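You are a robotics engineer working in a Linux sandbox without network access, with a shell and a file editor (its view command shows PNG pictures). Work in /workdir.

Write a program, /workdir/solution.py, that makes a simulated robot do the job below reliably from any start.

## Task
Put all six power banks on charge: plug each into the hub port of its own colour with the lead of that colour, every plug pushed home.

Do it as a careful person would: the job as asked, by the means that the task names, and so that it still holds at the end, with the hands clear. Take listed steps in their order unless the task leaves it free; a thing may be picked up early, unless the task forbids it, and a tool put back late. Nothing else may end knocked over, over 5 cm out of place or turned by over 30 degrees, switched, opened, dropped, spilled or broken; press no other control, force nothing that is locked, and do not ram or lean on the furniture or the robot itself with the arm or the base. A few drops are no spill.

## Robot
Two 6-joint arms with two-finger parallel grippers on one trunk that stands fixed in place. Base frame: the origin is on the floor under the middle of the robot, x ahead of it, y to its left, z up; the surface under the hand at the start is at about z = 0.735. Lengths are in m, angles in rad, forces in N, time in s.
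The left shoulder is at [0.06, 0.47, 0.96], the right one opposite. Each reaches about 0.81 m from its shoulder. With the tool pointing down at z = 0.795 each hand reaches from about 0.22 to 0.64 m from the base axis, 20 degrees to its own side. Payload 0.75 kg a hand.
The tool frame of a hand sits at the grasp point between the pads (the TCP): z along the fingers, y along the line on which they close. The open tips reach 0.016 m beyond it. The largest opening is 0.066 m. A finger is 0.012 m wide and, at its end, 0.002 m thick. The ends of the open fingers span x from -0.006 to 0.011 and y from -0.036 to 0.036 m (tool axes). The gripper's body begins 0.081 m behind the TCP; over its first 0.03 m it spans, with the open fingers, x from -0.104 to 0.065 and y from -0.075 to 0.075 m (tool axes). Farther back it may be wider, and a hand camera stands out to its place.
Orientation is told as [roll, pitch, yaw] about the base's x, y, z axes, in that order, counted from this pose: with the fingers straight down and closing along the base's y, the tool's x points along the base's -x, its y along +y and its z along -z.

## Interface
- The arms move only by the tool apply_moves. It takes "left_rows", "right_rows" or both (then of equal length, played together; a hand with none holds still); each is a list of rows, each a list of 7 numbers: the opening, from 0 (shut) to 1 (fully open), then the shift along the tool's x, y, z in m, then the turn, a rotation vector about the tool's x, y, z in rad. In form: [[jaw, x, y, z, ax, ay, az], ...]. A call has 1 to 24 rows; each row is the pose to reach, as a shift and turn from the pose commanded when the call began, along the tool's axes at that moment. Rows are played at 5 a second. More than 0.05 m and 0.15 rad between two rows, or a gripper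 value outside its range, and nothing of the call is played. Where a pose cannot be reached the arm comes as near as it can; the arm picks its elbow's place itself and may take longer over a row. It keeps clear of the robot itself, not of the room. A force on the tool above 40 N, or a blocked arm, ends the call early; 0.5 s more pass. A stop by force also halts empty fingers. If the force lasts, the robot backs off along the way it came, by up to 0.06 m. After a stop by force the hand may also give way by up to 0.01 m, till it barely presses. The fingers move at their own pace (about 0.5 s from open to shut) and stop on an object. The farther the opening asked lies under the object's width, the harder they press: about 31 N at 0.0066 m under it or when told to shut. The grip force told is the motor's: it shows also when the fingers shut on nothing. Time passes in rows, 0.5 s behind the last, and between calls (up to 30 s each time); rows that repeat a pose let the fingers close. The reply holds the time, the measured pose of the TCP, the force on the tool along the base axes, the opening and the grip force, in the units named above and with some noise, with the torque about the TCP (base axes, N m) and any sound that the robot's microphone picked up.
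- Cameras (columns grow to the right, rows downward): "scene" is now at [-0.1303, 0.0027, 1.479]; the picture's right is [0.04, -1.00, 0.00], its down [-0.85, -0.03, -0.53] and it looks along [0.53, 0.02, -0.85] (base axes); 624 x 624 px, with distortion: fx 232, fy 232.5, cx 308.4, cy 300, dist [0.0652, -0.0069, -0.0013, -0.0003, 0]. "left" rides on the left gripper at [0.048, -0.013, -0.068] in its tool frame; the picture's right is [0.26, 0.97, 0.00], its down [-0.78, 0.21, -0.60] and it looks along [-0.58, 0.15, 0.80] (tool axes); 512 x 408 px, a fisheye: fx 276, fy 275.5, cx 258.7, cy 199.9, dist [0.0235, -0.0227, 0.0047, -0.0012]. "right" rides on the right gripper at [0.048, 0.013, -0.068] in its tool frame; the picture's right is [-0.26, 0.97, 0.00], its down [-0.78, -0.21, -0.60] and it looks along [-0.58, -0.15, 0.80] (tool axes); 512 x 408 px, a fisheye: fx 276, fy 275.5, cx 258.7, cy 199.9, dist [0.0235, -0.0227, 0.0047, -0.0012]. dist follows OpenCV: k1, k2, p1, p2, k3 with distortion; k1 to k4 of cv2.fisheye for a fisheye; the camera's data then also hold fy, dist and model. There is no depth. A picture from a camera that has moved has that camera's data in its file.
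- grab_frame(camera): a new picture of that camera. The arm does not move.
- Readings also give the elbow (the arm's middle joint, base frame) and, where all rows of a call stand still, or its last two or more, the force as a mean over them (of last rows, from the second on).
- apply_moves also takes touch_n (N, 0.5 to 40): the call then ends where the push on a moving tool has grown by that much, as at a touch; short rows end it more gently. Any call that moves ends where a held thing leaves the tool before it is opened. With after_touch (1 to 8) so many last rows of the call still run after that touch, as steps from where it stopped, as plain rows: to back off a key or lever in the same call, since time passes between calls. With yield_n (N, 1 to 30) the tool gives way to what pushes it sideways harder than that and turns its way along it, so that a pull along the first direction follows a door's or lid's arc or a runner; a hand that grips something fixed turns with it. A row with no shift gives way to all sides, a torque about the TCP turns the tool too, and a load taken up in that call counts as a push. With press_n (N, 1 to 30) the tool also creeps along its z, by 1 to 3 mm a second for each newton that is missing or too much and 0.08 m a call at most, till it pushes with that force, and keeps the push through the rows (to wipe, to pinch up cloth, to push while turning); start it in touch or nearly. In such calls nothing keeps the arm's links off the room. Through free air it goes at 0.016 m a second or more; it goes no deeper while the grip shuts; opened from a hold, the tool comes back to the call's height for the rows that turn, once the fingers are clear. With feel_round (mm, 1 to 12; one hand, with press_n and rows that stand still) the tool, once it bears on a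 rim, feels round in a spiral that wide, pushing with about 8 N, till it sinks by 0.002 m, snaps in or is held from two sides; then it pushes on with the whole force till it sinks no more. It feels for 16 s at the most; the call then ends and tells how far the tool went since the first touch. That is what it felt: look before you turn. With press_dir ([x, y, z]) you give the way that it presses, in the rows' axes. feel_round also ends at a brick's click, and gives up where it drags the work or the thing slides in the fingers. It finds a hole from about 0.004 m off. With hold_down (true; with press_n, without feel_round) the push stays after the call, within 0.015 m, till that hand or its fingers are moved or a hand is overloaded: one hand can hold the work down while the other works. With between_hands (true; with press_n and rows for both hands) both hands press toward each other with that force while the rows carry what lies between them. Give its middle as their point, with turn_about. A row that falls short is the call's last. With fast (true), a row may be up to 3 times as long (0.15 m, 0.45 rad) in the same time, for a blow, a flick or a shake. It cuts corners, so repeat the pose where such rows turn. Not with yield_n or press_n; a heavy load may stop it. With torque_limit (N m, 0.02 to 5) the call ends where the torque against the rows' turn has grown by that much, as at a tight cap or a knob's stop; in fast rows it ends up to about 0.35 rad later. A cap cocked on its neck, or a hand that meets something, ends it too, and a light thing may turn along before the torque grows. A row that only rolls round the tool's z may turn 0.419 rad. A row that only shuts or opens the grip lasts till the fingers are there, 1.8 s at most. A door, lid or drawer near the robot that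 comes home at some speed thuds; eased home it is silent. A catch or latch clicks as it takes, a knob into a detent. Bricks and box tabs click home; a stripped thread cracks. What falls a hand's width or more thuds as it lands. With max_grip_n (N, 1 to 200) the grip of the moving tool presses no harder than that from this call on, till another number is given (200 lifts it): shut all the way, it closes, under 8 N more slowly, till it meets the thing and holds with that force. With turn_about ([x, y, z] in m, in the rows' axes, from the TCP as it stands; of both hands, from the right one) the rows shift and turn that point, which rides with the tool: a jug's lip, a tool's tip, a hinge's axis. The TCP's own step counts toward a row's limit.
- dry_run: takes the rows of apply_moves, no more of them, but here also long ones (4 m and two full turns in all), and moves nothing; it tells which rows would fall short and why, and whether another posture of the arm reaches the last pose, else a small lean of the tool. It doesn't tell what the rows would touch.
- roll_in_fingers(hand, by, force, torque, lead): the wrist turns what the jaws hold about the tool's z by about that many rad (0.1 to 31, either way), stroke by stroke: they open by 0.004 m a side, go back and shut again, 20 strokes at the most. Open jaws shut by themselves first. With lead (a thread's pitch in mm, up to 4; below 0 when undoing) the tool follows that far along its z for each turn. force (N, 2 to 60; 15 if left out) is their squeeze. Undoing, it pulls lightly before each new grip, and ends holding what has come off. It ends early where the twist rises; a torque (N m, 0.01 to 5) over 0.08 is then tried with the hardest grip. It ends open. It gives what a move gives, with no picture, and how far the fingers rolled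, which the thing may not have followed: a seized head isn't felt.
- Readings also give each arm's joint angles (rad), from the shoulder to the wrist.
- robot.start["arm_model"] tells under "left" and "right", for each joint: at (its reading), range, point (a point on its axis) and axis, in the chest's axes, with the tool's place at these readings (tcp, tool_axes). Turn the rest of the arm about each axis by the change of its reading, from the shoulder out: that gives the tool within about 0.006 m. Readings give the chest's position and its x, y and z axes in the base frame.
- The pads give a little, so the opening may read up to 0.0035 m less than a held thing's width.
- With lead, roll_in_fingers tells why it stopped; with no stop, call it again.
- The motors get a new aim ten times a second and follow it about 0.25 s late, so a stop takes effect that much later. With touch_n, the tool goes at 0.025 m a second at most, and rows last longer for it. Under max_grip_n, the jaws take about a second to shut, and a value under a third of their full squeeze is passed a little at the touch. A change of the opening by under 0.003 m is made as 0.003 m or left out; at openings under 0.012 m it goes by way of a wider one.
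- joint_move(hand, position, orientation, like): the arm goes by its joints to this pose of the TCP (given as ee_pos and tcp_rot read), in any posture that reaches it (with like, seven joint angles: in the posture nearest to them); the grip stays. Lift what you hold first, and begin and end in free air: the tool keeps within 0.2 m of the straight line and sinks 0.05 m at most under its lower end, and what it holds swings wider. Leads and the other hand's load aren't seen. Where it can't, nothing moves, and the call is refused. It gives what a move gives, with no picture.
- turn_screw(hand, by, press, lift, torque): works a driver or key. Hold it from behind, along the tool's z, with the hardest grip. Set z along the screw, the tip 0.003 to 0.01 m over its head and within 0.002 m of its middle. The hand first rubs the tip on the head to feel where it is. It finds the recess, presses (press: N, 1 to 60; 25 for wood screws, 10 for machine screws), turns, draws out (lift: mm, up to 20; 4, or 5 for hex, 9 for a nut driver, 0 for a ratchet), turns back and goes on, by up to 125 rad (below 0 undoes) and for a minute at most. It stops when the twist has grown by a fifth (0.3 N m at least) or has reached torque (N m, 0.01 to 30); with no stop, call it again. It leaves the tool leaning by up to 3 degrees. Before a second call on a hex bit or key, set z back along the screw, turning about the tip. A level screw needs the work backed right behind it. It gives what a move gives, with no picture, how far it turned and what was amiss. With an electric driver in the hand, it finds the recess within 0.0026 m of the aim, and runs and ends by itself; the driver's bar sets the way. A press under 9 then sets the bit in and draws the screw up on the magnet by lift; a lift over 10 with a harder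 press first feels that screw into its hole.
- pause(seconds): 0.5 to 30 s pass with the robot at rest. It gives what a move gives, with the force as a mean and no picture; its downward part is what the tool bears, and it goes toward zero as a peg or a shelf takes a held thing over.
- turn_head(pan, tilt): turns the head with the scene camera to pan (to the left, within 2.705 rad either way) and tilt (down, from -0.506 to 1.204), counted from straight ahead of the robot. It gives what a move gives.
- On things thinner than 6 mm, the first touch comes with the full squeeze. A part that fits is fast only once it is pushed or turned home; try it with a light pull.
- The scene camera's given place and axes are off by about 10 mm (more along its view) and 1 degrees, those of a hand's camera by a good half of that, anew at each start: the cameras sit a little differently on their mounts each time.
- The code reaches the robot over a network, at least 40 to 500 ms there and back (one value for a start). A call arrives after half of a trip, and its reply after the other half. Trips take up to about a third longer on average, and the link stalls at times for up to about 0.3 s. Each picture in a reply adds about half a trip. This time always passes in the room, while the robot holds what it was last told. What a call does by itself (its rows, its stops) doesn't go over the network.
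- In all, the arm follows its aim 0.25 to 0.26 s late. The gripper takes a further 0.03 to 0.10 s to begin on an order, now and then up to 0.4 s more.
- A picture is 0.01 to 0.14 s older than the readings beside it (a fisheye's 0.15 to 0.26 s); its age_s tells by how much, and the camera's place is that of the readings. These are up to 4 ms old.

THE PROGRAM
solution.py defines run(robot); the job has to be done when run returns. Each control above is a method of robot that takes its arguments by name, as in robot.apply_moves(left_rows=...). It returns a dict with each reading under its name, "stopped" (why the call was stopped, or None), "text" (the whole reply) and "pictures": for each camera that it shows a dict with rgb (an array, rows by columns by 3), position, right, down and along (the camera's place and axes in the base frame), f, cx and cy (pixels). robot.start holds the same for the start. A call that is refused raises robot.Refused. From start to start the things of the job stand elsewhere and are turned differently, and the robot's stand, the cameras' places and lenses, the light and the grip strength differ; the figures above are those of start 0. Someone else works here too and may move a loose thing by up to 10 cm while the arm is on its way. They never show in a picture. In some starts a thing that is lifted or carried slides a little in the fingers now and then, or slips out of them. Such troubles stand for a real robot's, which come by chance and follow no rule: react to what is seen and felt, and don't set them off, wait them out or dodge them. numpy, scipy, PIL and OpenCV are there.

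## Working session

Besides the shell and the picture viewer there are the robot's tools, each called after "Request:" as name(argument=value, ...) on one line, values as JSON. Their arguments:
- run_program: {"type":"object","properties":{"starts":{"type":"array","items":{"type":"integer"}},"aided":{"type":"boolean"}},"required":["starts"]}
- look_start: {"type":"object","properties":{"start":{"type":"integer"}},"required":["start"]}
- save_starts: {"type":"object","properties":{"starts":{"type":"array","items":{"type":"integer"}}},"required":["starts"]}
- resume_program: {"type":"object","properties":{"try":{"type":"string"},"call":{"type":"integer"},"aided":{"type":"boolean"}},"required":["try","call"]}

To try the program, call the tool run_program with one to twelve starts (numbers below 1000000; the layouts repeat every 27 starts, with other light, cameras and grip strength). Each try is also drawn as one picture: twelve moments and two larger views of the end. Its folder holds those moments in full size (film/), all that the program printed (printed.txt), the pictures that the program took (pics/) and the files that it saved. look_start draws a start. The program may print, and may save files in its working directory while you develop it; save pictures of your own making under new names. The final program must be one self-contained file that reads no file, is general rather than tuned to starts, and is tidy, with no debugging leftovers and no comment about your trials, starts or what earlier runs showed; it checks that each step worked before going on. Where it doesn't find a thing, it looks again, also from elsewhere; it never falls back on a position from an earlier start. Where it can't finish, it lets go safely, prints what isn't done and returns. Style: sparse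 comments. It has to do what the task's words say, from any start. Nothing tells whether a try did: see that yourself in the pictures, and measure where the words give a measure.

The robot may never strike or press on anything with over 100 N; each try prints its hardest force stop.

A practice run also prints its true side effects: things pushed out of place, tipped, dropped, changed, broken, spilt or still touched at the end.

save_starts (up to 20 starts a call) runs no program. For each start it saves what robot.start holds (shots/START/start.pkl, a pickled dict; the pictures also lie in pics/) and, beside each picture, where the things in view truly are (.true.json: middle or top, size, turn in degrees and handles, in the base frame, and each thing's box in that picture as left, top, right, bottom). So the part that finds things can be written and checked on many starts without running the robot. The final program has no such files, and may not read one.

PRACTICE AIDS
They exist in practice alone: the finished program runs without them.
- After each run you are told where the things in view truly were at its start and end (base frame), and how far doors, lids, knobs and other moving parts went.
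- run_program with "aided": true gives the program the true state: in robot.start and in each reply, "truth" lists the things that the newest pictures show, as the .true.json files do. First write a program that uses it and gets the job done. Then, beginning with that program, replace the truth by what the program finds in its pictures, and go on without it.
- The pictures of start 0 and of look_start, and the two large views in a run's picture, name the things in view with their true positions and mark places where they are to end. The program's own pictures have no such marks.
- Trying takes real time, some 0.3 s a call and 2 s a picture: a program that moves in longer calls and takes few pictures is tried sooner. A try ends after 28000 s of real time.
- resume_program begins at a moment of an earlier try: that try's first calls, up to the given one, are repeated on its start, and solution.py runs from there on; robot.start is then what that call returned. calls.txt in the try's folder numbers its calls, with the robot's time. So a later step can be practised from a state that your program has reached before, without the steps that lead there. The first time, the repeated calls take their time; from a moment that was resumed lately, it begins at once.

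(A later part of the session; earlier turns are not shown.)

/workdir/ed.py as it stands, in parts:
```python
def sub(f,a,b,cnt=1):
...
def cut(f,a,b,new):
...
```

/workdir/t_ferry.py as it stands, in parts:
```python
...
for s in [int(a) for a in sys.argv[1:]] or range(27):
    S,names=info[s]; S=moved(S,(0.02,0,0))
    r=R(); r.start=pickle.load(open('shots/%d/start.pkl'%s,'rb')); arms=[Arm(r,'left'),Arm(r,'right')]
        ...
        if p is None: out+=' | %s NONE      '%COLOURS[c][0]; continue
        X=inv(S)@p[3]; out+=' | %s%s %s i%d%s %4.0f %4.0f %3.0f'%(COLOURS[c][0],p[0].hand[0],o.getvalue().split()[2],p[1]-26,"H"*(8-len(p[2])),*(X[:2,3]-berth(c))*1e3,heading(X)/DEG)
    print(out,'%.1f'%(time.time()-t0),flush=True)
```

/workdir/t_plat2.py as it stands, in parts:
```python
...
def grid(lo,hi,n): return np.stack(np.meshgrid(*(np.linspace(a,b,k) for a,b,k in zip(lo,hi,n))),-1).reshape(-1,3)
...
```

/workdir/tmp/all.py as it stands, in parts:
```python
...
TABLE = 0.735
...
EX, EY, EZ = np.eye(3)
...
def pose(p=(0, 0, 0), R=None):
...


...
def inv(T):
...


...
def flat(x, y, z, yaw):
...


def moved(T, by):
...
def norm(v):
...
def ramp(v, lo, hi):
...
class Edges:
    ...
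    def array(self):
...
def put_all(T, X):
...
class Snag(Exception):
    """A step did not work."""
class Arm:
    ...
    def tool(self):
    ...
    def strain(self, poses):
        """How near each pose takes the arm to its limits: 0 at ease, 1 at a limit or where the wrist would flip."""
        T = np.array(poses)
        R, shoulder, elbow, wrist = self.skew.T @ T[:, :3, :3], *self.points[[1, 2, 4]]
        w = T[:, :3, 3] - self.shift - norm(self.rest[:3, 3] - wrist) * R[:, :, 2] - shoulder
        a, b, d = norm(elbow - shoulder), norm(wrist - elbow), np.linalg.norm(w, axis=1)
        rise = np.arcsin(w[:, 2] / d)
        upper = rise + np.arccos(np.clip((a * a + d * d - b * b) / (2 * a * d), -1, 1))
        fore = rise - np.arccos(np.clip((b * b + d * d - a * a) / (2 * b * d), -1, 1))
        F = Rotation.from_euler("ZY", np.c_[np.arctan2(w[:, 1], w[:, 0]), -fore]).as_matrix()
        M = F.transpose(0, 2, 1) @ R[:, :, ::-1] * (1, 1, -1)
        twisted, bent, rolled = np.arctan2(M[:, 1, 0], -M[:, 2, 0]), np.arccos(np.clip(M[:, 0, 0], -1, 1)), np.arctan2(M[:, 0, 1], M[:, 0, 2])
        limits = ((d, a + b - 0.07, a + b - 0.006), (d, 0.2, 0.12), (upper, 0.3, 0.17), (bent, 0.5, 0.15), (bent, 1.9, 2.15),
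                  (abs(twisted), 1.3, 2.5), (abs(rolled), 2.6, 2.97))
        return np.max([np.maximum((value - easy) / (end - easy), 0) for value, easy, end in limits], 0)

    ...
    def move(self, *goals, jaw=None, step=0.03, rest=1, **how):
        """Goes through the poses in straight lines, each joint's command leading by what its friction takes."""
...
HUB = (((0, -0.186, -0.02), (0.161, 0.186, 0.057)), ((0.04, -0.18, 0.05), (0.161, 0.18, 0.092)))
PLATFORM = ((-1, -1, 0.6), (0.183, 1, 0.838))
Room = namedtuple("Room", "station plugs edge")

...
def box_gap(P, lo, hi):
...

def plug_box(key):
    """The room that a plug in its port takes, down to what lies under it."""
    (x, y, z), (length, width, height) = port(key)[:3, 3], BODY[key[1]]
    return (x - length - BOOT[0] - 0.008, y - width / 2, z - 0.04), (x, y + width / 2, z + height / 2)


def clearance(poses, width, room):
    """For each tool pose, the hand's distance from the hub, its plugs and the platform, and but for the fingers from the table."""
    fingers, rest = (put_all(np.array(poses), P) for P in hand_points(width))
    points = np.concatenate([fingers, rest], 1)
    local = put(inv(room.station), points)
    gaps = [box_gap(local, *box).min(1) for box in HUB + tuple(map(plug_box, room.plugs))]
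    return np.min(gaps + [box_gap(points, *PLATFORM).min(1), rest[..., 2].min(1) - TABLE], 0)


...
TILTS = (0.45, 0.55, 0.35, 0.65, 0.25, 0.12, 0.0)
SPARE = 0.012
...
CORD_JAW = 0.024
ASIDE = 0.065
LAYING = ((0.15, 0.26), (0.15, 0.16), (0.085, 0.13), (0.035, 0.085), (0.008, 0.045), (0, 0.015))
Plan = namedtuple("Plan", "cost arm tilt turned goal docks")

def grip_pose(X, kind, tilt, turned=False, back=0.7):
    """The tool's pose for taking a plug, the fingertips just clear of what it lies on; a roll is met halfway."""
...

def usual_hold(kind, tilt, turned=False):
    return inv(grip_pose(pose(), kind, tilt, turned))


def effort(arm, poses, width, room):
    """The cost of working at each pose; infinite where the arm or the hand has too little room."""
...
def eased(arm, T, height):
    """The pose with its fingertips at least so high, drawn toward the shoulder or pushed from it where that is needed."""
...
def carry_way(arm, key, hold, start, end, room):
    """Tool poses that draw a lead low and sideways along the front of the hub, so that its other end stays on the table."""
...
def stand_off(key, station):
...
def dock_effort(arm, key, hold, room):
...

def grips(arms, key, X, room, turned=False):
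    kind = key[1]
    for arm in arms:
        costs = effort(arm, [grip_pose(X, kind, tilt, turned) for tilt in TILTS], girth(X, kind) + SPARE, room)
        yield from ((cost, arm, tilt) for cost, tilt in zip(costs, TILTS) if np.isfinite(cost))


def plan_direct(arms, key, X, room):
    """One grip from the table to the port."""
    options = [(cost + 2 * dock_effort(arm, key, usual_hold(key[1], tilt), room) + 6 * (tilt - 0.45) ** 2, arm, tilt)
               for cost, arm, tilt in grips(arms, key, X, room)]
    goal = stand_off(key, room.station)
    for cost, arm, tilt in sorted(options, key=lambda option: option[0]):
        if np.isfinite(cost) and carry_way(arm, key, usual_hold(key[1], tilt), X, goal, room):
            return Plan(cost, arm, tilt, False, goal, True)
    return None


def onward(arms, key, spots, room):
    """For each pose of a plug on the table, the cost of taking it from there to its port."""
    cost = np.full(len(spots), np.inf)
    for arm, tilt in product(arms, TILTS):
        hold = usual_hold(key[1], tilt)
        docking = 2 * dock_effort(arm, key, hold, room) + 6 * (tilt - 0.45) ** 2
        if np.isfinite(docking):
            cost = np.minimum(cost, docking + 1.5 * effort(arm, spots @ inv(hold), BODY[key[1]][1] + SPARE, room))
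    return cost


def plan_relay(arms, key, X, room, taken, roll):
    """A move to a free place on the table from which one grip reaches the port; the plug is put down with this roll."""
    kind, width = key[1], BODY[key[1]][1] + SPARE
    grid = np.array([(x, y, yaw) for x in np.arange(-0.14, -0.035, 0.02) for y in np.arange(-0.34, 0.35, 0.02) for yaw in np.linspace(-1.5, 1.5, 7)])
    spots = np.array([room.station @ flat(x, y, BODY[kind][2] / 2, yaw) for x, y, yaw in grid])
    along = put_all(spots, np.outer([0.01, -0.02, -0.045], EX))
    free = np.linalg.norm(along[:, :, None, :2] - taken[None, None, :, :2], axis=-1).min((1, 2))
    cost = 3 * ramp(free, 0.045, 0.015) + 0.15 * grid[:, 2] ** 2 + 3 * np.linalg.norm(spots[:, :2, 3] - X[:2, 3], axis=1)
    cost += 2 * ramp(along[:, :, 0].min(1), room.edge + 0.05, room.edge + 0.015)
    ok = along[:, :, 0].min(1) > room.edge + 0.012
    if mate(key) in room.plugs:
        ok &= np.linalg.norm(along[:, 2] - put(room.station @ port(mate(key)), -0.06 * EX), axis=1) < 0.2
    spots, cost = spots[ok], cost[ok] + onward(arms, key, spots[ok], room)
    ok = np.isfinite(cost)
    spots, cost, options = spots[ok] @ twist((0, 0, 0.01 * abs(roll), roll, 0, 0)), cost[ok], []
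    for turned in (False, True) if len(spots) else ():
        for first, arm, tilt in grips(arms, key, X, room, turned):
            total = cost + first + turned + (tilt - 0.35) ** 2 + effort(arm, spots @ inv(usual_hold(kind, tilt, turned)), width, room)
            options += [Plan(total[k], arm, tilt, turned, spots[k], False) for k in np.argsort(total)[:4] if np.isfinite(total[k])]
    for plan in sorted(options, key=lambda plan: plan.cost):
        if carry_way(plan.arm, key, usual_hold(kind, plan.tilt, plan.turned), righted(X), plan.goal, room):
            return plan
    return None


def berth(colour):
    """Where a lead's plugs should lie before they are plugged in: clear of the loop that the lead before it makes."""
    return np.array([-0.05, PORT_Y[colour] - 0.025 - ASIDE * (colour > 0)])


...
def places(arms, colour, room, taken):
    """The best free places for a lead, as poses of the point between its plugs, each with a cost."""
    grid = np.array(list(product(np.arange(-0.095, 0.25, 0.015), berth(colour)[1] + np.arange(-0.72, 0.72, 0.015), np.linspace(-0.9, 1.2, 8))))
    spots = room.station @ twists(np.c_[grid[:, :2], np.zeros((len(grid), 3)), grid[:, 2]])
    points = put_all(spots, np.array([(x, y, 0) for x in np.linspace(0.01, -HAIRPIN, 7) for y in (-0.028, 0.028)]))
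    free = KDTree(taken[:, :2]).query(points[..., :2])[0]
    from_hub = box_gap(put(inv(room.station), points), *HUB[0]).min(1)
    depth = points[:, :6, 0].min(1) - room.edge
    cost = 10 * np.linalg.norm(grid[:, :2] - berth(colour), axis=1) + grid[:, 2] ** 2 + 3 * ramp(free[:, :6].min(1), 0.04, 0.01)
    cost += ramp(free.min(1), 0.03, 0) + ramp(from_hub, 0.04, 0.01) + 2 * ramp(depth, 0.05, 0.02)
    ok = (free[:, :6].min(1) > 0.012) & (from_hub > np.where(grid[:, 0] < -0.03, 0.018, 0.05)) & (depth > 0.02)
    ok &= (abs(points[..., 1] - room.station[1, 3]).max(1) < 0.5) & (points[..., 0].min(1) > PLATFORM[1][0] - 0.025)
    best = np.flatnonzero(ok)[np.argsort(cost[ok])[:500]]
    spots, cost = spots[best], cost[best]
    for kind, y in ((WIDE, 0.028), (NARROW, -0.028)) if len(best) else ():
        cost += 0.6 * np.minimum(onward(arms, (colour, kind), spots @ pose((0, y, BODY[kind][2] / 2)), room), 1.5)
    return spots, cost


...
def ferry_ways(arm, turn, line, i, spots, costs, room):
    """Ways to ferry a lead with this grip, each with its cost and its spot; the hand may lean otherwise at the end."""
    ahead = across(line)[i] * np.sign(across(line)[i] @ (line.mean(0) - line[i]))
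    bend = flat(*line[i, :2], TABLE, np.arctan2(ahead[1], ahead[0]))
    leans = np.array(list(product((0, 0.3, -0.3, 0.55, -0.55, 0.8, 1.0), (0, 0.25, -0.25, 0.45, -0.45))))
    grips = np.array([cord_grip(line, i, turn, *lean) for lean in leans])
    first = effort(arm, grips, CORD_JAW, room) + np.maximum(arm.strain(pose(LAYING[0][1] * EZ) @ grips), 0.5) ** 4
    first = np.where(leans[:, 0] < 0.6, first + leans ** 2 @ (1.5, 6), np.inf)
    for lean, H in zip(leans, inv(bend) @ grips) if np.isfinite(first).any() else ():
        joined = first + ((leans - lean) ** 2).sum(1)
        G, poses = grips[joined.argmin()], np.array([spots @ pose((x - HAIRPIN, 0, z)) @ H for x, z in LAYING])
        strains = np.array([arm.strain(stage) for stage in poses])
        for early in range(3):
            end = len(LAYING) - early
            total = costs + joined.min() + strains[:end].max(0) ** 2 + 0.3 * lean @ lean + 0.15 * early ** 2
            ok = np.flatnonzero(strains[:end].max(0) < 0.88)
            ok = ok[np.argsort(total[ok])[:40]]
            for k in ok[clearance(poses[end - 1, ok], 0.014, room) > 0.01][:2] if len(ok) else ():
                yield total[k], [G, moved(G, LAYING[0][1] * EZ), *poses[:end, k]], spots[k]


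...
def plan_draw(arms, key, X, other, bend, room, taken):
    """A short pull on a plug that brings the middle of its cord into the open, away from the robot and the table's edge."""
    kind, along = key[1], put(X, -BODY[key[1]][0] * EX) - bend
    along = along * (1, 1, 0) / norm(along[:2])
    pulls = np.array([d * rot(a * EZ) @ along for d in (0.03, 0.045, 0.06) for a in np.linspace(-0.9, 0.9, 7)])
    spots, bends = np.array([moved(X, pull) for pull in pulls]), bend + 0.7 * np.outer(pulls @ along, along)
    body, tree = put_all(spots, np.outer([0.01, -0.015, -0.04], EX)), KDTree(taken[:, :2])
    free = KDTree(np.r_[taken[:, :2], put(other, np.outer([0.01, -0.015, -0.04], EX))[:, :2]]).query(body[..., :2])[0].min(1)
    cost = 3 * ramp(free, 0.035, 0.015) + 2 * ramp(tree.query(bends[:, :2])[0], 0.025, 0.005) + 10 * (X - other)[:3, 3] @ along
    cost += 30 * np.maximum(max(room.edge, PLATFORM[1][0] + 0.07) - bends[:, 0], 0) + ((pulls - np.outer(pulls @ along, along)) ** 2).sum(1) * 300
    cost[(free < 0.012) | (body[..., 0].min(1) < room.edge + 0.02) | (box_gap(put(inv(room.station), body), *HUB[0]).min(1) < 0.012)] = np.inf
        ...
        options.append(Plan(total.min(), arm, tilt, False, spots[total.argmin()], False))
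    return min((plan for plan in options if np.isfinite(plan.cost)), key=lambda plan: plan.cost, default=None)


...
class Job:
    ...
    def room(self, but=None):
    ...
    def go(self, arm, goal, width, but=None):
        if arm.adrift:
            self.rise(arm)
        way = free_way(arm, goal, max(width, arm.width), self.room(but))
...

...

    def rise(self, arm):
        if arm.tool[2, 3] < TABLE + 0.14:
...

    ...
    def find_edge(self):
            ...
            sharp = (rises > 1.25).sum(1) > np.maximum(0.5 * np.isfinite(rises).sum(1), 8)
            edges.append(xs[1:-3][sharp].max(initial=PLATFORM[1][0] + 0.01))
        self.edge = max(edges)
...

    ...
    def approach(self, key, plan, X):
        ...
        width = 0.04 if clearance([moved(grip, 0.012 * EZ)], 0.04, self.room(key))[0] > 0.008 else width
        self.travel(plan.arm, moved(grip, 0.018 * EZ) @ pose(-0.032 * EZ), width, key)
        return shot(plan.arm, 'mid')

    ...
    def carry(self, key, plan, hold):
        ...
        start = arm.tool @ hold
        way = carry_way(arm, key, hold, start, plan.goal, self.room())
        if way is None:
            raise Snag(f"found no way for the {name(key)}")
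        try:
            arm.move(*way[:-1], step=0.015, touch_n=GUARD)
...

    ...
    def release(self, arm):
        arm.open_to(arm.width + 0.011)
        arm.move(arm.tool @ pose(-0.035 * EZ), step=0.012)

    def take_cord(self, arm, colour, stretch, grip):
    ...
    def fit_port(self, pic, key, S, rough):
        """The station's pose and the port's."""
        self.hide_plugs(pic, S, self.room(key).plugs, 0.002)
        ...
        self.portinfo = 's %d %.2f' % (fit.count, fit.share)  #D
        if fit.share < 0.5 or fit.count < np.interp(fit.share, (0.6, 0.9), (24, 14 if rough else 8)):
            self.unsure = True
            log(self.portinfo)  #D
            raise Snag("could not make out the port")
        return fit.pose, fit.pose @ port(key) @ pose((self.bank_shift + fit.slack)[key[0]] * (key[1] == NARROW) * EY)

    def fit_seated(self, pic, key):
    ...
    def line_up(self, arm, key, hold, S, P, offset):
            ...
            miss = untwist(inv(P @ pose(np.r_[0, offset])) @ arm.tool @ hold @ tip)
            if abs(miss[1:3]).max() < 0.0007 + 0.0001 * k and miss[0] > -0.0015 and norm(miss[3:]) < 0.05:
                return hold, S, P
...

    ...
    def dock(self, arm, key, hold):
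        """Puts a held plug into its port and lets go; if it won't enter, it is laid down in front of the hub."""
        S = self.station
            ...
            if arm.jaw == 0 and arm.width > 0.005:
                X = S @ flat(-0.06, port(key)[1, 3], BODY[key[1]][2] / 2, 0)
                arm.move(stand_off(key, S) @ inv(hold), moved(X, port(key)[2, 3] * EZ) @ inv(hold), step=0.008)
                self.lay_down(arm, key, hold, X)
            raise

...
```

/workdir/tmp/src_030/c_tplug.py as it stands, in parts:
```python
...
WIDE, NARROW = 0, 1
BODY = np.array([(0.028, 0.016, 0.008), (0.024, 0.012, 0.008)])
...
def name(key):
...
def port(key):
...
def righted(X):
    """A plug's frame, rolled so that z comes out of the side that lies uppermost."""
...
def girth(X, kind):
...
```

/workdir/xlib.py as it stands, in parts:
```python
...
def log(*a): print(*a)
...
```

```bash
cd /workdir; cp -r src tmp/src_032; cat > e6.py <<'EOF'
from ed import *
sub('e_room','PLATFORM = ((-1, -1, 0.6), (0.183, 1, 0.838))\n','''PLATFORM = ((-1, -1, 0.6), (0.171, 1, 0.83))
BALLS = np.array([(x, side * y, z, radius) for side in (1, -1) for x, y, z, radius in (
    (0.005, 0.034, 0.01, 0.009), (0.001, 0.034, -0.02, 0.022), (0.009, 0.045, -0.051, 0.024), (0.004, 0.06, -0.086, 0.022),
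    (0.053, 0.012, -0.082, 0.013), (-0.085, 0, -0.1, 0.03), (0, 0, -0.14, 0.04))])
''')
sub('e_room','''def plug_box(key):''','''def body_gap(poses):
    """For each tool pose, the distance of the fully open hand from the robot's platform and the feet of its arms."""
    P = put_all(poses, BALLS[:, :3])
    foot = np.hypot(P[..., 0] - 0.06, abs(P[..., 1]) - 0.47) - np.interp(P[..., 2], (0.855, 0.96), (0.115, 0.065))
    return (np.minimum(box_gap(P, *PLATFORM), foot) - BALLS[:, 3]).min(1)


def plug_box(key):''')
sub('e_room',"from the hub, its plugs and the platform, and but","from the hub and its plugs, and but")
sub('e_room',"[box_gap(points, *PLATFORM).min(1), rest[..., 2].min(1) - TABLE]","[rest[..., 2].min(1) - TABLE]")
cut('d_arm','''        """How near each pose takes''','''        a, b, d = norm(elbow''','''        """How near each pose takes the arm to its limits: 0 at ease, 1 at a limit, at the robot's body or where the wrist would flip."""
        T, read = np.array(poses), np.array(poses)
        read[:, :3, :3], read[:, :3, 3] = self.skew.T @ T[:, :3, :3], T[:, :3, 3] - self.shift
        R, shoulder, elbow, wrist = read[:, :3, :3], *self.points[[1, 2, 4]]
        w = read[:, :3, 3] - norm(self.rest[:3, 3] - wrist) * R[:, :, 2] - shoulder
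''')
sub('d_arm',"(abs(rolled), 2.6, 2.97))","(abs(rolled), 2.6, 2.97), (np.minimum(body_gap(T), body_gap(read)), 0.02, 0.004))")

sub('f_plan',"(0.085, 0.13), (0.035","(0.085, 0.13), (0.06, 0.11), (0.035")
sub('f_plan',"for early in range(3):","for early in range(4):")
sub('f_plan',"0.15 * early ** 2","0.1 * early ** 2")
sub('f_plan','"cost arm tilt turned goal docks")','"cost arm tilt turned goal docks way", defaults=[None])')
sub('f_plan','''def usual_hold(''','''def hover(grip):
    return moved(grip, 0.018 * EZ) @ pose(-0.032 * EZ)


def usual_hold(''')
cut('f_plan','def grips(','def plan_direct','''def grips(arms, key, X, room, turned=False):
    poses = [grip_pose(X, key[1], tilt, turned) for tilt in TILTS]
    for arm in arms:
        costs = effort(arm, poses, girth(X, key[1]) + SPARE, room) + np.where(arm.strain([hover(T) for T in poses]) < 0.95, 0, np.inf)
        yield from ((cost, arm, tilt) for cost, tilt in zip(costs, TILTS) if np.isfinite(cost))


def with_way(plans, key, X, room):
    """The cheapest of the plans for which there is a way to carry the plug."""
    for plan in sorted((plan for plan in plans if np.isfinite(plan.cost)), key=lambda plan: plan.cost):
        way = carry_way(plan.arm, key, usual_hold(key[1], plan.tilt, plan.turned), righted(X), plan.goal, room)
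        if way:
            return plan._replace(way=way)
    return None


''')
cut('f_plan','''    options = [(cost + 2 * dock_effort(arm, key, usual_hold(key[1], tilt), room) + 6''','def onward','''    docking = lambda arm, tilt: 2 * dock_effort(arm, key, usual_hold(key[1], tilt), room) + 6 * (tilt - 0.45) ** 2
    return with_way([Plan(cost + docking(arm, tilt), arm, tilt, False, stand_off(key, room.station), True)
                     for cost, arm, tilt in grips(arms, key, X, room)], key, X, room)


''')
cut('f_plan','''            options += [Plan(total[k], arm, tilt, turned, spots[k], False)''','def berth','''            options += [Plan(total[k], arm, tilt, turned, spots[k], False) for k in np.argsort(total)[:4]]
    return with_way(options, key, X, room)


''')
sub('f_plan','''    return min((plan for plan in options if np.isfinite(plan.cost)), key=lambda plan: plan.cost, default=None)''','''    return with_way(options, key, X, room)''')
sub('f_plan',"PORT_Y[colour] - 0.025 - ASIDE * (colour > 0)])","PORT_Y[colour] - 0.09])")
sub('f_plan',"ASIDE = 0.065\n","")
sub('f_plan',"(points[..., 0].min(1) > PLATFORM[1][0] - 0.025)\n    best = np.flatnonzero(ok)[np.argsort(cost[ok])[:500]]\n",
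'''(points[..., 0].min(1) > PLATFORM[1][0] - 0.013)
    # A lead that is left short of its berth has to lie where the right hand can take it on.
    short, bends = grid[:, 1] > berth(colour)[1] + 0.04, points[:, -2:].mean(1)
    cost += short * 3 * (ramp(np.linalg.norm((bends - arms[1].points[1])[:, :2], axis=1), 0.55, 0.68) + ramp(bends[:, 0], 0.27, 0.23))
    best = np.concatenate([np.flatnonzero(among)[np.argsort(cost[among])[:count]] for among, count in ((ok & ~short, 400), (ok & short, 120))])
''')
sub('f_plan',"PLATFORM[1][0] + 0.07)","PLATFORM[1][0] + 0.08)")
sub('g_job',"initial=PLATFORM[1][0] + 0.01","initial=PLATFORM[1][0] + 0.02")

sub('g_job',"moved(grip, 0.018 * EZ) @ pose(-0.032 * EZ), width, key)","hover(grip), width, key)")
sub('g_job','''        way = carry_way(arm, key, hold, start, plan.goal, self.room())
        if way is None:
            raise Snag(f"found no way for the {name(key)}")
''','''        way = carry_way(arm, key, hold, start, plan.goal, self.room()) or [moved(arm.tool, 0.012 * EZ)] + plan.way[1:]
''')
cut('g_job','    def rise(self, arm):','        if arm.adrift:\n            arm.swing','''    def back_off(self, arm):
        """Draws the fingers back along their length, or as nearly so as the robot's body allows."""
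        ways = [arm.tool @ pose(-0.035 * EZ), moved(arm.tool, 0.035 * EZ), moved(arm.tool, (0.012, 0, 0.033))]
        arm.move(ways[np.maximum(arm.strain(ways), 0.85).argmin()], step=0.012)

    def rise(self, arm):
        if arm.tool[2, 3] < TABLE + 0.14:
            self.back_off(arm)
            arm.move(eased(arm, moved(arm.tool, 0.03 * EX * (body_gap(arm.tool[None])[0] < 0.02)), 0.15))
''')
sub('g_job',"        arm.move(arm.tool @ pose(-0.035 * EZ), step=0.012)\n","        self.back_off(arm)\n")
sub('g_job','''        if fit.share < 0.5 or fit.count < np.interp(fit.share, (0.6, 0.9), (24, 14 if rough else 8)):
            self.unsure = True
            log(self.portinfo)  #D
            raise Snag("could not make out the port")
        return fit.pose, fit.pose @ port(key) @ pose((self.bank_shift + fit.slack)[key[0]] * (key[1] == NARROW) * EY)
''','''        shift = self.bank_shift
        if fit.share > 0.5 and fit.count >= np.interp(fit.share, (0.6, 0.9), (24, 14 if rough else 8)):
            S, shift = fit.pose, shift + fit.slack
        elif rough:
            self.unsure = True
            log(self.portinfo)  #D
            raise Snag("could not make out the port")
        else: self.portinfo += ' WEAK'  #D
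        return S, S @ port(key) @ pose(shift[key[0]] * (key[1] == NARROW) * EY)
''')
sub('g_job','''        """The station's pose and the port's."""''','''        """The station's pose and the port's; a pose that was seen just before stands where the hand hides too much."""''')
sub('g_job','''            if abs(miss[1:3]).max() < 0.0007 + 0.0001 * k and miss[0] > -0.0015 and norm(miss[3:]) < 0.05:''','''            if abs(miss[1:3]).max() < 0.0007 + 0.0001 * k and miss[0] > -0.0015 and norm(miss[3:]) < 0.05 + 0.003 * k:''')
sub('g_job','''                X = S @ flat(-0.06, port(key)[1, 3], BODY[key[1]][2] / 2, 0)
                arm.move(stand_off(key, S) @ inv(hold), moved(X, port(key)[2, 3] * EZ) @ inv(hold), step=0.008)
''','''                X = S @ flat(-0.036, berth(key[0])[1] + 0.028 * (1 - 2 * key[1]), BODY[key[1]][2] / 2, 0)
                way = [stand_off(key, S), S @ port(key) @ pose(-(0.036 + port(key)[0, 3]) * EX), moved(X, 0.02 * EZ)]
                arm.move(*(T @ inv(hold) for T in way), step=0.008)
''')
sub('g_job',"if it won't enter, it is laid down in front of the hub","if it won't enter, it is laid back at its berth")
EOF
python3 e6.py; python3 build.py xlib.py; python3 lint.py; grep -n "def put_all" -A4 src/*.py; grep -n "def righted" -B12 -A14 src/c_tplug.py
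sed -i 's/S,names=info\[s\]; S=moved(S,(0.02,0,0))/S,names=info[s]; S=moved(S,(0.02,0,0)); S={2:flat(0.352,-0.1406,TABLE,0.02),4:flat(0.358,0.005,TABLE,-0.06),14:flat(0.382,-0.12,TABLE,-0.24)}.get(s,S)/; s/+0.02$/+0.02; edge=0.2 if s in (2,4,14) else edge/; s/"H"\*(8-len/"H"*(9-len/' t_ferry.py; (python3 t_ferry.py 2 14 & python3 t_ferry.py 4 24; wait)
```

```text
undefined {}
unused ['rays', 'SCENE', 'run', 'MM']
set only ['used', 'x']
no attr []
src/b_fit.py:136:def put_all(T, X):
src/b_fit.py-137-    return np.einsum("kij,nj->kni", T[:, :3, :3], X, optimize=True) + T[:, None, :3, 3]
44-    return E[np.where(E[:, 12] == 1, ~in_boot, ~in_body)]
45-
46-
47-def lying(x, y, yaw, kind, edgewise=False):
48-    """A plug on the table, flat or on its side, with the middle of its body at x, y."""
49-    return flat(x, y, TABLE + BODY[kind][2 - edgewise] / 2, yaw) @ twist((BODY[kind][0] / 2, 0, 0, edgewise * np.pi / 2, 0, 0))
50-
51-
52-def on_side(X):
53-    return bool(abs(X[2, 1]) > 0.8)
54-
55-
56:def righted(X):
57-    """A plug's frame, rolled so that z comes out of the side that lies uppermost."""
58-    return X @ pose(R=rot(-np.pi / 2 * round(np.arctan2(X[2, 1], X[2, 2]) / np.pi * 2 if on_side(X) else 2 * (X[2, 2] < 0)) * EX))
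59-
60-
61-def girth(X, kind):
62-    return BODY[kind][1 + on_side(X)]
63-
64-
65-def plug_probes(kind, colour, M, gap):
66-    """Points that must show the plug's colour (+1) and points that must not (-1), with weights."""
67-    E = plug_edges(kind, colour, M)
68-    rim = E[E[:, 12] != 2]
69-    core = [(-t * BODY[kind][0], 0, 0) for t in (0.3, 0.5, 0.7)] + [(-BODY[kind][0] - t * BOOT[0], 0, 0) for t in (0.3, 0.6, 0.9, 1.2)]
70-    on, off = np.r_[rim[:, :3] - gap * rim[:, 6:9], np.repeat(core, 3, 0)], rim[:, :3] + gap * rim[:, 6:9]
 4 | rl 1.07 i0HHH    0    0  -0 | y NONE       | gl 1.95 i0HHH   15    0  -0 | br 1.83 i0HHH   15    0  -0 | pr 1.64 i0HHH   15    0  -0 | wr 1.71 i0HH   45  -60 -17 7.6
 2 | rl 2.05 i0HHH   15    0  -0 | yl 2.48 i0HHH   15   15  -0 | gl 3.04 i0HHH   15    0  -0 | br 1.91 i0HHH   15    0  -0 | pr 3.71 i0HH   15  -75 -34 | wr 2.04 i0H   45  -75 -34 7.4
24 | rl 0.76 i0HH    0    0  -0 | y NONE       | gl 1.54 i0HH    0    0  -0 | br 0.67 i0HH    0    0  -0 | pr 0.67 i0HH    0    0  -0 | w NONE       2.2
14 | rl 1.00 i0HH    0    0  -0 | yr 1.77 i0HH    0    0  -0 | gl 1.88 i0HHH    0    0  -0 | b NONE       | pr 1.77 i0HHH   15   15  -0 | wr 3.74 i-2   90  -75 -17 4.3
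```

Request:
run_program(starts=[2,4,14,24])

```text
start 2: the program ran to its end; ended at 1839 s after 960 calls; force stops 0; side effects: none; picture: runs/034_start2/film.png
truly, at the start (base frame, m): short red lead middle [0.353, 0.172, 0.737]; wide red plug middle [0.428, 0.212, 0.739], turned -76.0 degrees; narrow red plug middle [0.439, 0.174, 0.739], turned -76.0 degrees; short yellow lead middle [0.288, 0.146, 0.738]; wide yellow plug middle [0.368, 0.128, 0.74], turned -117.0 degrees; narrow yellow plug middle [0.359, 0.092, 0.739], turned -118.0 degrees; short green lead middle [0.356, 0.264, 0.737]; wide green plug middle [0.413, 0.328, 0.739], turned -55.0 degrees; narrow green plug middle [0.436, 0.295, 0.739], turned -55.0 degrees; short blue lead middle [0.389, -0.501, 0.737]; wide blue plug middle [0.474, -0.495, 0.739], turned -100.0 degrees; narrow blue plug middle [0.468, -0.534, 0.739], turned -100.0 degrees; short pink lead middle [0.272, -0.614, 0.737]; wide pink plug middle [0.349, -0.576, 0.739], turned -78.0 degrees; narrow pink plug middle [0.358, -0.615, 0.739], turned -78.0 degrees; short white lead middle [0.401, -0.407, 0.737]
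truly, at the end (base frame, m): short red lead middle [0.36, 0.01, 0.781]; wide red plug middle [0.417, 0.029, 0.763], turned -104.0 degrees; narrow red plug middle [0.461, -0.011, 0.808], turned -101.0 degrees; short yellow lead middle [0.378, -0.019, 0.822]; wide yellow plug middle [0.405, -0.026, 0.763], turned -102.0 degrees; narrow yellow plug middle [0.449, -0.064, 0.808], turned 78.0 degrees; short green lead middle [0.345, -0.091, 0.788]; wide green plug middle [0.393, -0.081, 0.763], turned -102.0 degrees; narrow green plug middle [0.437, -0.119, 0.809], turned -103.0 degrees; short blue lead middle [0.325, -0.156, 0.779]; wide blue plug middle [0.381, -0.135, 0.763], turned -102.0 degrees; narrow blue plug middle [0.425, -0.174, 0.808], turned -103.0 degrees; short pink lead middle [0.313, -0.21, 0.779]; wide pink plug middle [0.369, -0.19, 0.763], turned -102.0 degrees; narrow pink plug middle [0.413, -0.228, 0.808], turned -102.0 degrees; short white lead middle [0.301, -0.266, 0.782]
 [ 0.  -0.3 -0.9]
[954]  seat s 86 0.91 p 46 0.77 [-0.4 -0.   0.1] [-0.2 -0.3 -0.1]
[956]  seat s 49 1.00 p 48 0.92 [-0.7  0.2  0.2] [-0.4  1.8 -0.4]
CHECKED 12 956
                                                                                                                                                                                                                                                                                                                                                                                                                                                                                                                                                                                                                                                                                                                                                                                                                                                                                                                                                                                                                                                                                                                                                                                                                                                                    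                                                                                                                                                                                                                                                                                                                                                                                                                                                                                                                                                                                                                                                                                                                                                                                                                                                                                                                                                                                                                                                                                                                        
RESULT 12 home; tries 24 missing

start 4: the program ran to its end; ended at 1211 s after 758 calls; force stops 1, the hardest at 40 N; side effects: none; picture: runs/034_start4/film.png
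truly, at the start (base frame, m): short red lead middle [0.382, 0.292, 0.737]; wide red plug middle [0.452, 0.332, 0.739], turned -65.0 degrees; narrow red plug middle [0.47, 0.297, 0.739], turned -65.0 degrees; short yellow lead middle [0.235, 0.227, 0.737]; wide yellow plug middle [0.313, 0.261, 0.739], turned -80.0 degrees; narrow yellow plug middle [0.321, 0.222, 0.739], turned -80.0 degrees; short green lead middle [0.315, 0.46, 0.737]; wide green plug middle [0.398, 0.437, 0.739], turned -120.0 degrees; narrow green plug middle [0.379, 0.401, 0.739], turned -120.0 degrees; short blue lead middle [0.442, -0.258, 0.739]; wide blue plug middle [0.518, -0.249, 0.739], turned -100.0 degrees; narrow blue plug middle [0.511, -0.289, 0.739], turned -100.0 degrees; short pink lead middle [0.446, -0.459, 0.737]; wide pink plug middle [0.504, -0.396, 0.739], turned -56.0 degrees; narrow pink plug middle [0.527, -0.429, 0.739], turned -56.0 degrees; short white lead middle [0.311, -0.273, 0.737]
truly, at the end (base frame, m): short red lead middle [0.297, 0.142, 0.782]; wide red plug middle [0.352, 0.161, 0.763], turned -93.0 degrees; narrow red plug middle [0.401, 0.129, 0.808], turned -93.0 degrees; short yellow lead middle [0.296, 0.075, 0.781]; wide yellow plug middle [0.348, 0.105, 0.763], turned -93.0 degrees; narrow yellow plug middle [0.398, 0.073, 0.808], turned -93.0 degrees; short green lead middle [0.293, 0.019, 0.779]; wide green plug middle [0.345, 0.049, 0.763], turned -93.0 degrees; narrow green plug middle [0.395, 0.017, 0.808], turned -93.0 degrees; short blue lead middle [0.301, -0.031, 0.778]; wide blue plug middle [0.342, -0.007, 0.763], turned -93.0 degrees; narrow blue plug middle [0.392, -0.038, 0.809], turned -93.0 degrees; short pink lead middle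 [0.287, -0.092, 0.779]; wide pink plug middle [0.339, -0.063, 0.763], turned -93.0 degrees; narrow pink plug middle [0.389, -0.094, 0.809], turned -93.0 degrees; short white lead middle [0.284, -0.15, 0.782]
 [-0.  -0.   0.2]
[752]  seat s 91 0.97 p 62 0.90 [-0.  -0.3 -0. ] [ 0.3 -0.3  0.1]
[754]  seat s 56 1.00 p 44 0.83 [-0.3 -0.1  0.1] [-0.2  0.7  0.2]
CHECKED 12 754
                                                                                                                                                                                                                                                                                                                                                                                                                                                                                                                                                                                                                                                                                                                                                                                                                                                                                                                                                                                                                                                                                                                                                                                                                                                                                                                                                                                                                                                                                                                                                                                                                                                                                                                                                                                                                                                                                                                                                                                                                                                                                                          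                                                                                                                                                                                                                                                                                  
RESULT 12 home; tries 21 missing

start 14: the program ran to its end; ended at 1123 s after 706 calls; force stops 1, the hardest at 40 N; side effects: none; picture: runs/034_start14/film.png
truly, at the start (base frame, m): short red lead middle [0.424, 0.148, 0.737]; wide red plug middle [0.48, 0.212, 0.739], turned -55.0 degrees; narrow red plug middle [0.504, 0.18, 0.739], turned -55.0 degrees; short yellow lead middle [0.274, 0.09, 0.737]; wide yellow plug middle [0.344, 0.14, 0.739], turned -68.0 degrees; narrow yellow plug middle [0.36, 0.103, 0.739], turned -68.0 degrees; short green lead middle [0.439, 0.336, 0.737]; wide green plug middle [0.521, 0.312, 0.739], turned -120.0 degrees; narrow green plug middle [0.502, 0.277, 0.739], turned -120.0 degrees; short blue lead middle [0.25, -0.497, 0.737]; wide blue plug middle [0.33, -0.468, 0.739], turned -84.0 degrees; narrow blue plug middle [0.335, -0.508, 0.739], turned -84.0 degrees; short pink lead middle [0.373, -0.597, 0.737]; wide pink plug middle [0.457, -0.582, 0.739], turned -94.0 degrees; narrow pink plug middle [0.456, -0.622, 0.739], turned -94.0 degrees; short white lead middle [0.28, -0.369, 0.737]
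truly, at the end (base frame, m): short red lead middle [0.348, 0.013, 0.779]; wide red plug middle [0.405, 0.033, 0.763], turned -104.0 degrees; narrow red plug middle [0.448, -0.007, 0.808], turned -104.0 degrees; short yellow lead middle [0.334, -0.04, 0.783]; wide yellow plug middle [0.392, -0.021, 0.763], turned -104.0 degrees; narrow yellow plug middle [0.435, -0.062, 0.808], turned -104.0 degrees; short green lead middle [0.321, -0.094, 0.781]; wide green plug middle [0.378, -0.076, 0.763], turned -104.0 degrees; narrow green plug middle [0.421, -0.115, 0.808], turned -104.0 degrees; short blue lead middle [0.307, -0.149, 0.779]; wide blue plug middle [0.365, -0.13, 0.763], turned -104.0 degrees; narrow blue plug middle [0.406, -0.17, 0.808], turned -104.0 degrees; short pink lead middle [0.294, -0.203, 0.779]; wide pink plug middle [0.351, -0.185, 0.763], turned -104.0 degrees; narrow pink plug middle [0.394, -0.224, 0.808], turned -104.0 degrees; short white lead middle [0.282, -0.263, 0.778]
. ] [-0.  -0.2 -0.5]
[700]  seat s 89 0.99 p 56 0.85 [-0.4  0.   0.1] [-0.3  0.4 -0. ]
[702]  seat s 46 0.98 p 45 0.87 [0.8 0.2 0.1] [-0.2  0.5 -0.1]
CHECKED 12 702
                                                                                                                                                                                                                                                                                                                                                                                                                                                                                                                                                                                                                                                                                                                                                                                                                                                                                                                                                                                                                                                                                                                                                                                                                                                                 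                                                                                                                                                                                                                                                                                                                                                                                                                                                                                                                                                                                                                                                                                                                                                                                                                                                                                                                                                                                                                                                                                                                           
RESULT 12 home; tries 21 missing

start 24: the program ran to its end; ended at 1455 s after 704 calls; force stops 1, the hardest at 40 N; side effects: none; picture: runs/034_start24/film.png
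truly, at the start (base frame, m): short red lead middle [0.408, 0.266, 0.738]; wide red plug middle [0.492, 0.284, 0.739], turned -101.0 degrees; narrow red plug middle [0.485, 0.244, 0.739], turned -101.0 degrees; short yellow lead middle [0.23, -0.02, 0.737]; wide yellow plug middle [0.288, 0.042, 0.739], turned -57.0 degrees; narrow yellow plug middle [0.311, 0.009, 0.739], turned -57.0 degrees; short green lead middle [0.335, 0.239, 0.737]; wide green plug middle [0.419, 0.252, 0.739], turned -95.0 degrees; narrow green plug middle [0.416, 0.212, 0.739], turned -95.0 degrees; short blue lead middle [0.346, -0.412, 0.737]; wide blue plug middle [0.431, -0.414, 0.739], turned -105.0 degrees; narrow blue plug middle [0.422, -0.453, 0.739], turned -105.0 degrees; short pink lead middle [0.45, -0.477, 0.737]; wide pink plug middle [0.535, -0.452, 0.739], turned -107.0 degrees; narrow pink plug middle [0.525, -0.491, 0.739], turned -107.0 degrees; short white lead middle [0.263, -0.361, 0.737]
truly, at the end (base frame, m): short red lead middle [0.349, 0.034, 0.765]; wide red plug middle [0.387, 0.069, 0.763], turned -91.0 degrees; narrow red plug middle [0.438, 0.04, 0.808], turned -91.0 degrees; short yellow lead middle [0.334, -0.018, 0.779]; wide yellow plug middle [0.386, 0.013, 0.763], turned -91.0 degrees; narrow yellow plug middle [0.437, -0.017, 0.808], turned -91.0 degrees; short green lead middle [0.333, -0.074, 0.781]; wide green plug middle [0.385, -0.043, 0.763], turned -91.0 degrees; narrow green plug middle [0.436, -0.072, 0.808], turned -91.0 degrees; short blue lead middle [0.349, -0.14, 0.782]; wide blue plug middle [0.383, -0.099, 0.763], turned -90.0 degrees; narrow blue plug middle [0.434, -0.127, 0.808], turned -91.0 degrees; short pink lead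 middle [0.35, -0.185, 0.773]; wide pink plug middle [0.383, -0.155, 0.763], turned -91.0 degrees; narrow pink plug middle [0.434, -0.184, 0.809], turned -91.0 degrees; short white lead middle [0.331, -0.244, 0.783]
 [ 0.3  0.7 -0.7]
[698]  seat s 68 0.84 p 51 0.94 [-0.6 -0.1  0.2] [-0.3  0.7 -0.2]
[700]  seat s 37 1.00 p 40 0.74 [-0.5  0.1  0.1] [-0.2  1.4 -0.1]
CHECKED 12 700
                                                                                                                                                                                                                                                                                                                                                                                                                                                                                                                                                                                                                                                                                                                                                                                                                                                                                                                                                                                                                                                                                                                                                                                                                                                                                                                                                                                                                                                                                                                                                                                                                                                                                                                                                                                                                                                                                                                                                                                                                                                                                                   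                                                                                                                                                                                                                                                                                         
RESULT 12 home; tries 19 missing
```

```bash
cd /workdir; python3 summ.py 034 | cut -c1-200 | grep -v "NOTE draw"
```

```text
== 034_start14
 !! [24] EDGE [200. 200.]
 L56T  !! [37] NOTE yellow is in the lane of red
[39] yW c0.46 l 0.35 RELAY: m.98 n.91 o.84 STEP yW
 L56T  !! [57] NOTE yellow is in the lane of red
 L55T [59] FERRY yellow left 25 [-50 -52] -0 SHORT ['stops so far: 1, the hardest at 40 N', 'stopped in row 1 (left !! [61] the left hand was stopped
 L56T [76] FERRY red left 26 [-50 64] -0 3,-6 0.87 width 1.6 STEP rW
 L55T [95] rW c0.00 l 0.45: m1 n.96 o.84 al3 push<16.0,11.4>* seat(59,0.97,0.3) HOME rW
[138] rN c0.02 l 0.45: m.98 n.93 o.89 SLID al3 push<16.0,8.7>* seat(48,0.96,0.) HOME rN
 L56T [180] FERRY yellow left 28 [-50 23] -0 0,-8 0.84 width 1.9 STEP yW
 L55T [199] yW c0.00 l 0.45: m1 n.88 o.86 al3 push<18.0,10.2>* seat(55,0.90,0.4) HOME yW
[243] yN c0.00 r 0.45: m1 n.87 o.70 al3 push<16.0,10.2>* seat(49,1.00,1.2) HOME yN
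 L55T [279] FERRY green left 27 [-50 -48] -0 -6,-3 0.97 width 1.9 STEP gW
 L55T [299] gW c0.00 r 0.45: m1 n.80 o.75 al3 push<18.0,9.8>* seat(60,0.97,0.4) HOME gW
[336] gN c0.00 r 0.45: m1 n.83 o.60 SLID al5 push<16.0,8.4>* seat(50,1.00,0.7) HOME gN
[373] bN c0.33 r 0.0 RELAY: m.96 n.94 o.89 STEP bN
 L56T [389] FERRY blue right 28 [-50 -89] -0 -2,-7 0.97 width 2.1 STEP bW
 L56T [409] bW c0.00 r 0.45: m.99 n.85 o.68 al4 push<18.0,10.2>* seat(62,1.00,0.4) HOME bW
[449] bN c0.00 r 0.45: m1 n.85 o.75 SLID al2 push<18.0,9.2>* seat(50,1.00,0.4) HOME bN
[483] pN c0.11 r 0.12 RELAY: m1 n.97 o.95 STEP pN
 L56T [499] FERRY pink right 28 [ -35 -145] -0 -6,0 0.98 width 2.1 STEP pW
 L54T [521] pW c0.00 r 0.45: m.99 n.88 o.70 al3 push<16.0,9.3>* seat(59,0.97,-0.1) HOME pW
[563] pN c0.00 r 0.45: m.95 n.87 o.73 al2 push<16.0,8.9>* seat(50,1.00,0.7) HOME pN
 L56T [601] wW c0.17 r 0.45: m.88 n.82 o.80 al2 push<16.0,9.2>* seat(58,0.88,-0.6) HOME wW
[640] wN c0.00 r 0.45: m.89 n.89 o.90 SLID al3 push<14.0,7.4>* seat(47,0.92,-0.3) HOME wN
 seat(61,0.95,-0.2) seat(50,0.98,-0.4) seat(63,0.98,0.2) seat(51,1.00,0.2) seat(56,1.00,0.2) seat(52,1.00,0.2) seat(64,1.00,0.1) seat(52,1.00,-1.9) seat(65,1.00,-0.1) seat(52,1.00,-0.2) seat(56,0.85,-
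RESULT 12 home; tries 21 missing
== 034_start2
 !! [24] EDGE [200. 198.]
 L55T  !! [47] NOTE yellow lies on red
 L56T [49] FERRY yellow left 28 [-35 -52] -0 1,-20 0.98 width 1.7 STEP yW
 L57T [66] FERRY red left 28 [-35 64] -0 -4,8 0.88 width 1.9 STEP rW
 L15F [87] rW c0.00 r 0.45: m.89 n.76 o.76 al5 push<18.0,14.1> SLID al8 push<18.0,9.6>* seat(53,0.95,0.3) HOME rW
[197] rN c0.00 r 0.45: m.98 n.77 o.59 al2 push<18.0,9.>* seat(44,0.92,-1.6) HOME rN
 L55T [242] yW c0.00 r 0.45: m1 n.87 o.79 SLID al8 push<9.5,2.3>* seat(51,0.88,1.1) HOME yW
[297] yN c0.00 r 0.45: m1 n.87 o.87 al6 push<18.0,24.1> SLID al3 push<1.5,3.3> al2 push<1.5,16.6> SLID al6 push<1.5,13.3> !! [379] the narrow yellow plug did not go in
[388] yN c1.14 r 0.12 T RELAY: m.91 n.84 o.73 STEP yN
[407] yN c1.15 r 0.12 T RELAY: m.88 n.90 o.80 STEP yN
[424] yN c0.90 l 0.55 RELAY: m.64 n.12 !! [429] lost sight of the narrow yellow plug
 seat(64,1.00,-0.1)[436] yN c1.13 r 0.12 T RELAY: m.83 n.82 o.83 STEP yN
[453] yN c0.62 r 0.35: m1 n.98 o.61 SLID al3 push<16.0,9.9>* seat(52,1.00,1.4) HOME yN
 L56T [488] FERRY green left 28 [-50 -33] -0 -1,1 0.93 width 1.9 STEP gW
 L53T [508] gW c0.00 r 0.45: m.99 n.86 o.82 al2 push<16.0,15.>* seat(59,1.00,0.3) HOME gW
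[543] gN c0.00 r 0.45: m.98 n.83 o.85 SLID al3 push<14.0,9.9>* seat(46,0.92,0.9) HOME gN
 L55T [578] FERRY blue right 27 [ -50 -104] -0 -5,5 0.95 width 1.7 STEP bW
 L56T [602] bW c0.00 r 0.45: m1 n.85 o.88 al4 push<16.0,11.7>* seat(60,1.00,0.3) HOME bW
[642] bN c0.00 r 0.45: m.98 n.85 o.81 SLID al2 push<16.0,9.7>* seat(48,0.98,0.5) HOME bN
 L55T [675] FERRY pink right 27 [ -50 -160] -0 -6,6 0.82 width 1.7 SHORT ['stopped in row 2 (right hand): the held thing left the tool; t !! [677] the right hand was stopped
 L55T [698] FERRY pink right 27 [ -50 -160] -0 -5,3 0.75 width 2.4 STEP pW
 L56T [723] pW c0.04 r 0.45: m.92 n.89 o.72 al2 push<16.0,10.>* seat(57,0.95,0.2) HOME pW
[765] pN c0.00 r 0.45: m.97 n.87 o.74 al2 push<16.0,9.6>* seat(45,0.90,0.5) HOME pN
 L55T [806] FERRY white right 27 [ -5 -291] -34 -5,-1 0.71 width 1.7 STEP wW
 L56T [828] wW c0.01 r 0.45: m.94 n.70 o.63 al5 push<12.0,8.2>* seat(51,0.78,-0.8) HOME wW
[873] wN c0.00 r 0.45: m.93 n.87 o.77 SLID al5 push<9.5,0.3> al4 push<16.0,6.8>* seat(35,0.67,0.3) HOME wN
 seat(64,1.00,-0.9) seat(50,1.00,-0.3) seat(65,1.00,-0.2) seat(51,1.00,-0.) seat(60,0.94,-0.1) seat(49,0.96,0.1) seat(64,1.00,0.1) seat(48,0.94,-0.4) seat(60,0.98,-0.2) seat(48,0.96,-0.2) seat(46,0.77
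RESULT 12 home; tries 24 missing
== 034_start24
 !! [24] EDGE [198. 200.]
 L54T  !! [39] NOTE yellow is in the lane of red
[41] yN c0.89 r 0.45 RELAY: m1 n.96 o.81 STEP yN
 L55T  !! [61] NOTE yellow is in the lane of red
 L56T [63] FERRY yellow right 28 [-50 -52] -0 -1,-1 0.87 width 1.4 STEP yW
 L55T [92] FERRY red left 25 [-50 79] -0 -3,-4 0.92 width 1.4 STEP rW
 L56T [115] rW c0.00 l 0.45: m1 n.86 o.83 al2 push<16.0,11.6>* seat(62,1.00,-0.1) HOME rW
[157] rN c0.03 l 0.45: m1 n.91 o.87 al2 push<18.0,9.>* seat(50,1.00,0.1) HOME rN
 L55T [199] yW c0.00 r 0.45: m1 n.86 o.81 al3 push<18.0,10.2>* seat(44,0.88,0.3) HOME yW
[237] yN c0.00 r 0.45: m1 n.86 o.75 al3 push<16.0,8.7>* seat(49,0.98,0.9) HOME yN
 L55T [273] FERRY green left 25 [-50 -33] -0 SHORT ['stops so far: 1, the hardest at 40 N', 'stopped in row 1 (left !! [275] the left hand was stopped
 L55T [294] FERRY green left 27 [-50 -33] -0 -5,-3 0.89 width 1.4 STEP gW
 L55T [316] gW c0.00 r 0.45: m1 n.80 o.65 al4 push<16.0,10.5>* seat(58,0.97,0.4) HOME gW
[354] gN c0.00 r 0.45: m1 n.78 o.68 SLID al2 push<16.0,9.5>* seat(39,0.78,0.4) HOME gN
 L53T [388] FERRY blue right 26 [ -50 -104] -0 -4,15 0.77 width 1.7 STEP bW
 L54T [411] bW c0.00 r 0.45: m1 n.76 o.84 al6 push<18.0,9.6>* seat(59,0.98,0.5) HOME bW
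[453] bN c0.00 r 0.45: m1 n.72 o.65 al3 push<16.0,8.1>* seat(48,0.96,0.5) HOME bN
 L55T [489] FERRY pink right 27 [ -50 -145] -0 -1,6 0.85 width 1.7 STEP pW
 L55T [512] pW c0.00 r 0.45: m.89 n.85 o.85 al5 push<16.0,8.7>* seat(55,0.92,0.1) HOME pW
[558] pN c0.00 r 0.45: m.93 n.94 o.79 al3 push<16.0,8.>* seat(49,0.98,0.7) HOME pN
 L53T [598] wW c0.98 r 0.12: m.97 n.79 o.70 SLID al2 push<16.0,9.5>* seat(57,0.86,-0.7) HOME wW
[639] wN c0.01 r 0.45: m.89 n.80 o.88 al2 push<14.0,7.7>* seat(45,0.88,-0.5) HOME wN
 seat(65,1.00,-0.2) seat(51,1.00,0.3) seat(37,1.00,-0.) seat(51,1.00,0.7) seat(63,1.00,0.1) seat(52,1.00,-0.2) seat(64,1.00,-0.2) seat(52,1.00,-1.4) seat(53,1.00,0.) seat(48,0.94,-0.3) seat(51,0.94,-0
RESULT 12 home; tries 19 missing
== 034_start4
 !! [26] EDGE [200. 198.]
[49] rW c-0.01 l 0.25 RELAY: m.94 n.96 o.88 STEP rW
 L55T [65] FERRY red left 27 [-50 64] -0 SHORT ['stops so far: 1, the hardest at 40 N', 'stopped in row 1 (left !! [67] the left hand was stopped
 L55T [86] FERRY red left 28 [-50 64] -0 -4,-4 0.96 width 1.9 STEP rW
 L56T [106] rW c0.00 l 0.45: m1 n.90 o.83 al3 push<12.0,9.8>* seat(61,1.00,0.) HOME rW
[149] rN c0.12 l 0.35: m1 n.90 o.86 al3 push<16.0,8.7>* seat(49,0.96,0.1) HOME rN
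[192] yW c0.86 l 0.55 RELAY: m1 n.93 o.88 STEP yW
 L55T [209] FERRY yellow left 27 [-50 8] -17 -5,-3 0.93 width 1.5 STEP yW
 L53T [230] yW c0.00 l 0.45: m1 n.89 o.86 al3 push<16.0,10.1>* seat(62,1.00,0.3) HOME yW
[275] yN c0.06 l 0.35: m1 n.95 o.93 al3 push<16.0,9.3>* seat(49,0.96,0.5) HOME yN
 L54T [318] FERRY green left 27 [-35 -48] -0 -2,2 0.92 width 1.9 STEP gW
 L55T [337] gW c0.00 l 0.45: m1 n.81 o.77 al4 push<20.0,9.6>* seat(54,0.89,0.7) HOME gW
[389] gN c0.00 l 0.45: m1 n.93 o.81 al2 push<18.0,9.2>* seat(50,1.00,0.4) HOME gN
 L54T [425] FERRY blue right 25 [ -35 -104] -0 -4,6 0.98 width 1.5 STEP bW
 L54T [443] bW c0.24 r 0.25: m.99 n.90 o.84 al4 push<18.0,9.9>* seat(63,1.00,0.2) HOME bW
[481] bN c0.51 r 0.25: m1 n.97 o.93 al2 push<16.0,8.6>* seat(51,1.00,0.4) HOME bN
 L54T [513] FERRY pink right 27 [ -35 -160] -0 -5,2 0.99 width 2.0 STEP pW
 L52T [535] pW c0.02 r 0.45: m.95 n.94 o.84 al2 push<16.0,10.>* seat(59,0.98,0.) HOME pW
[577] pN c0.00 r 0.45: m.97 n.89 o.79 al2 push<18.0,8.8>* seat(50,1.00,0.5) HOME pN
 L55T [616] FERRY white right 27 [ -5 -276] -17 -3,4 0.95 width 1.9 STEP wW
 L55T [637] wW c0.00 r 0.45: m.95 n.78 o.92 al2 push<16.0,10.4>* seat(58,0.88,-0.6) HOME wW
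[677] wN c0.00 r 0.45: m.92 n.93 o.92 al4 push<9.5,1.7> al2 push<16.0,8.1>* seat(48,0.92,-0.2) HOME wN
 seat(64,0.98,-0.1) seat(51,1.00,-0.8) seat(64,0.98,0.3) seat(50,0.98,0.3) seat(64,0.98,-0.1) seat(48,0.94,0.) seat(64,1.00,0.1) seat(51,1.00,0.3) seat(52,1.00,-0.) seat(51,1.00,-0.1) seat(62,0.90,-0.
RESULT 12 home; tries 21 missing
```

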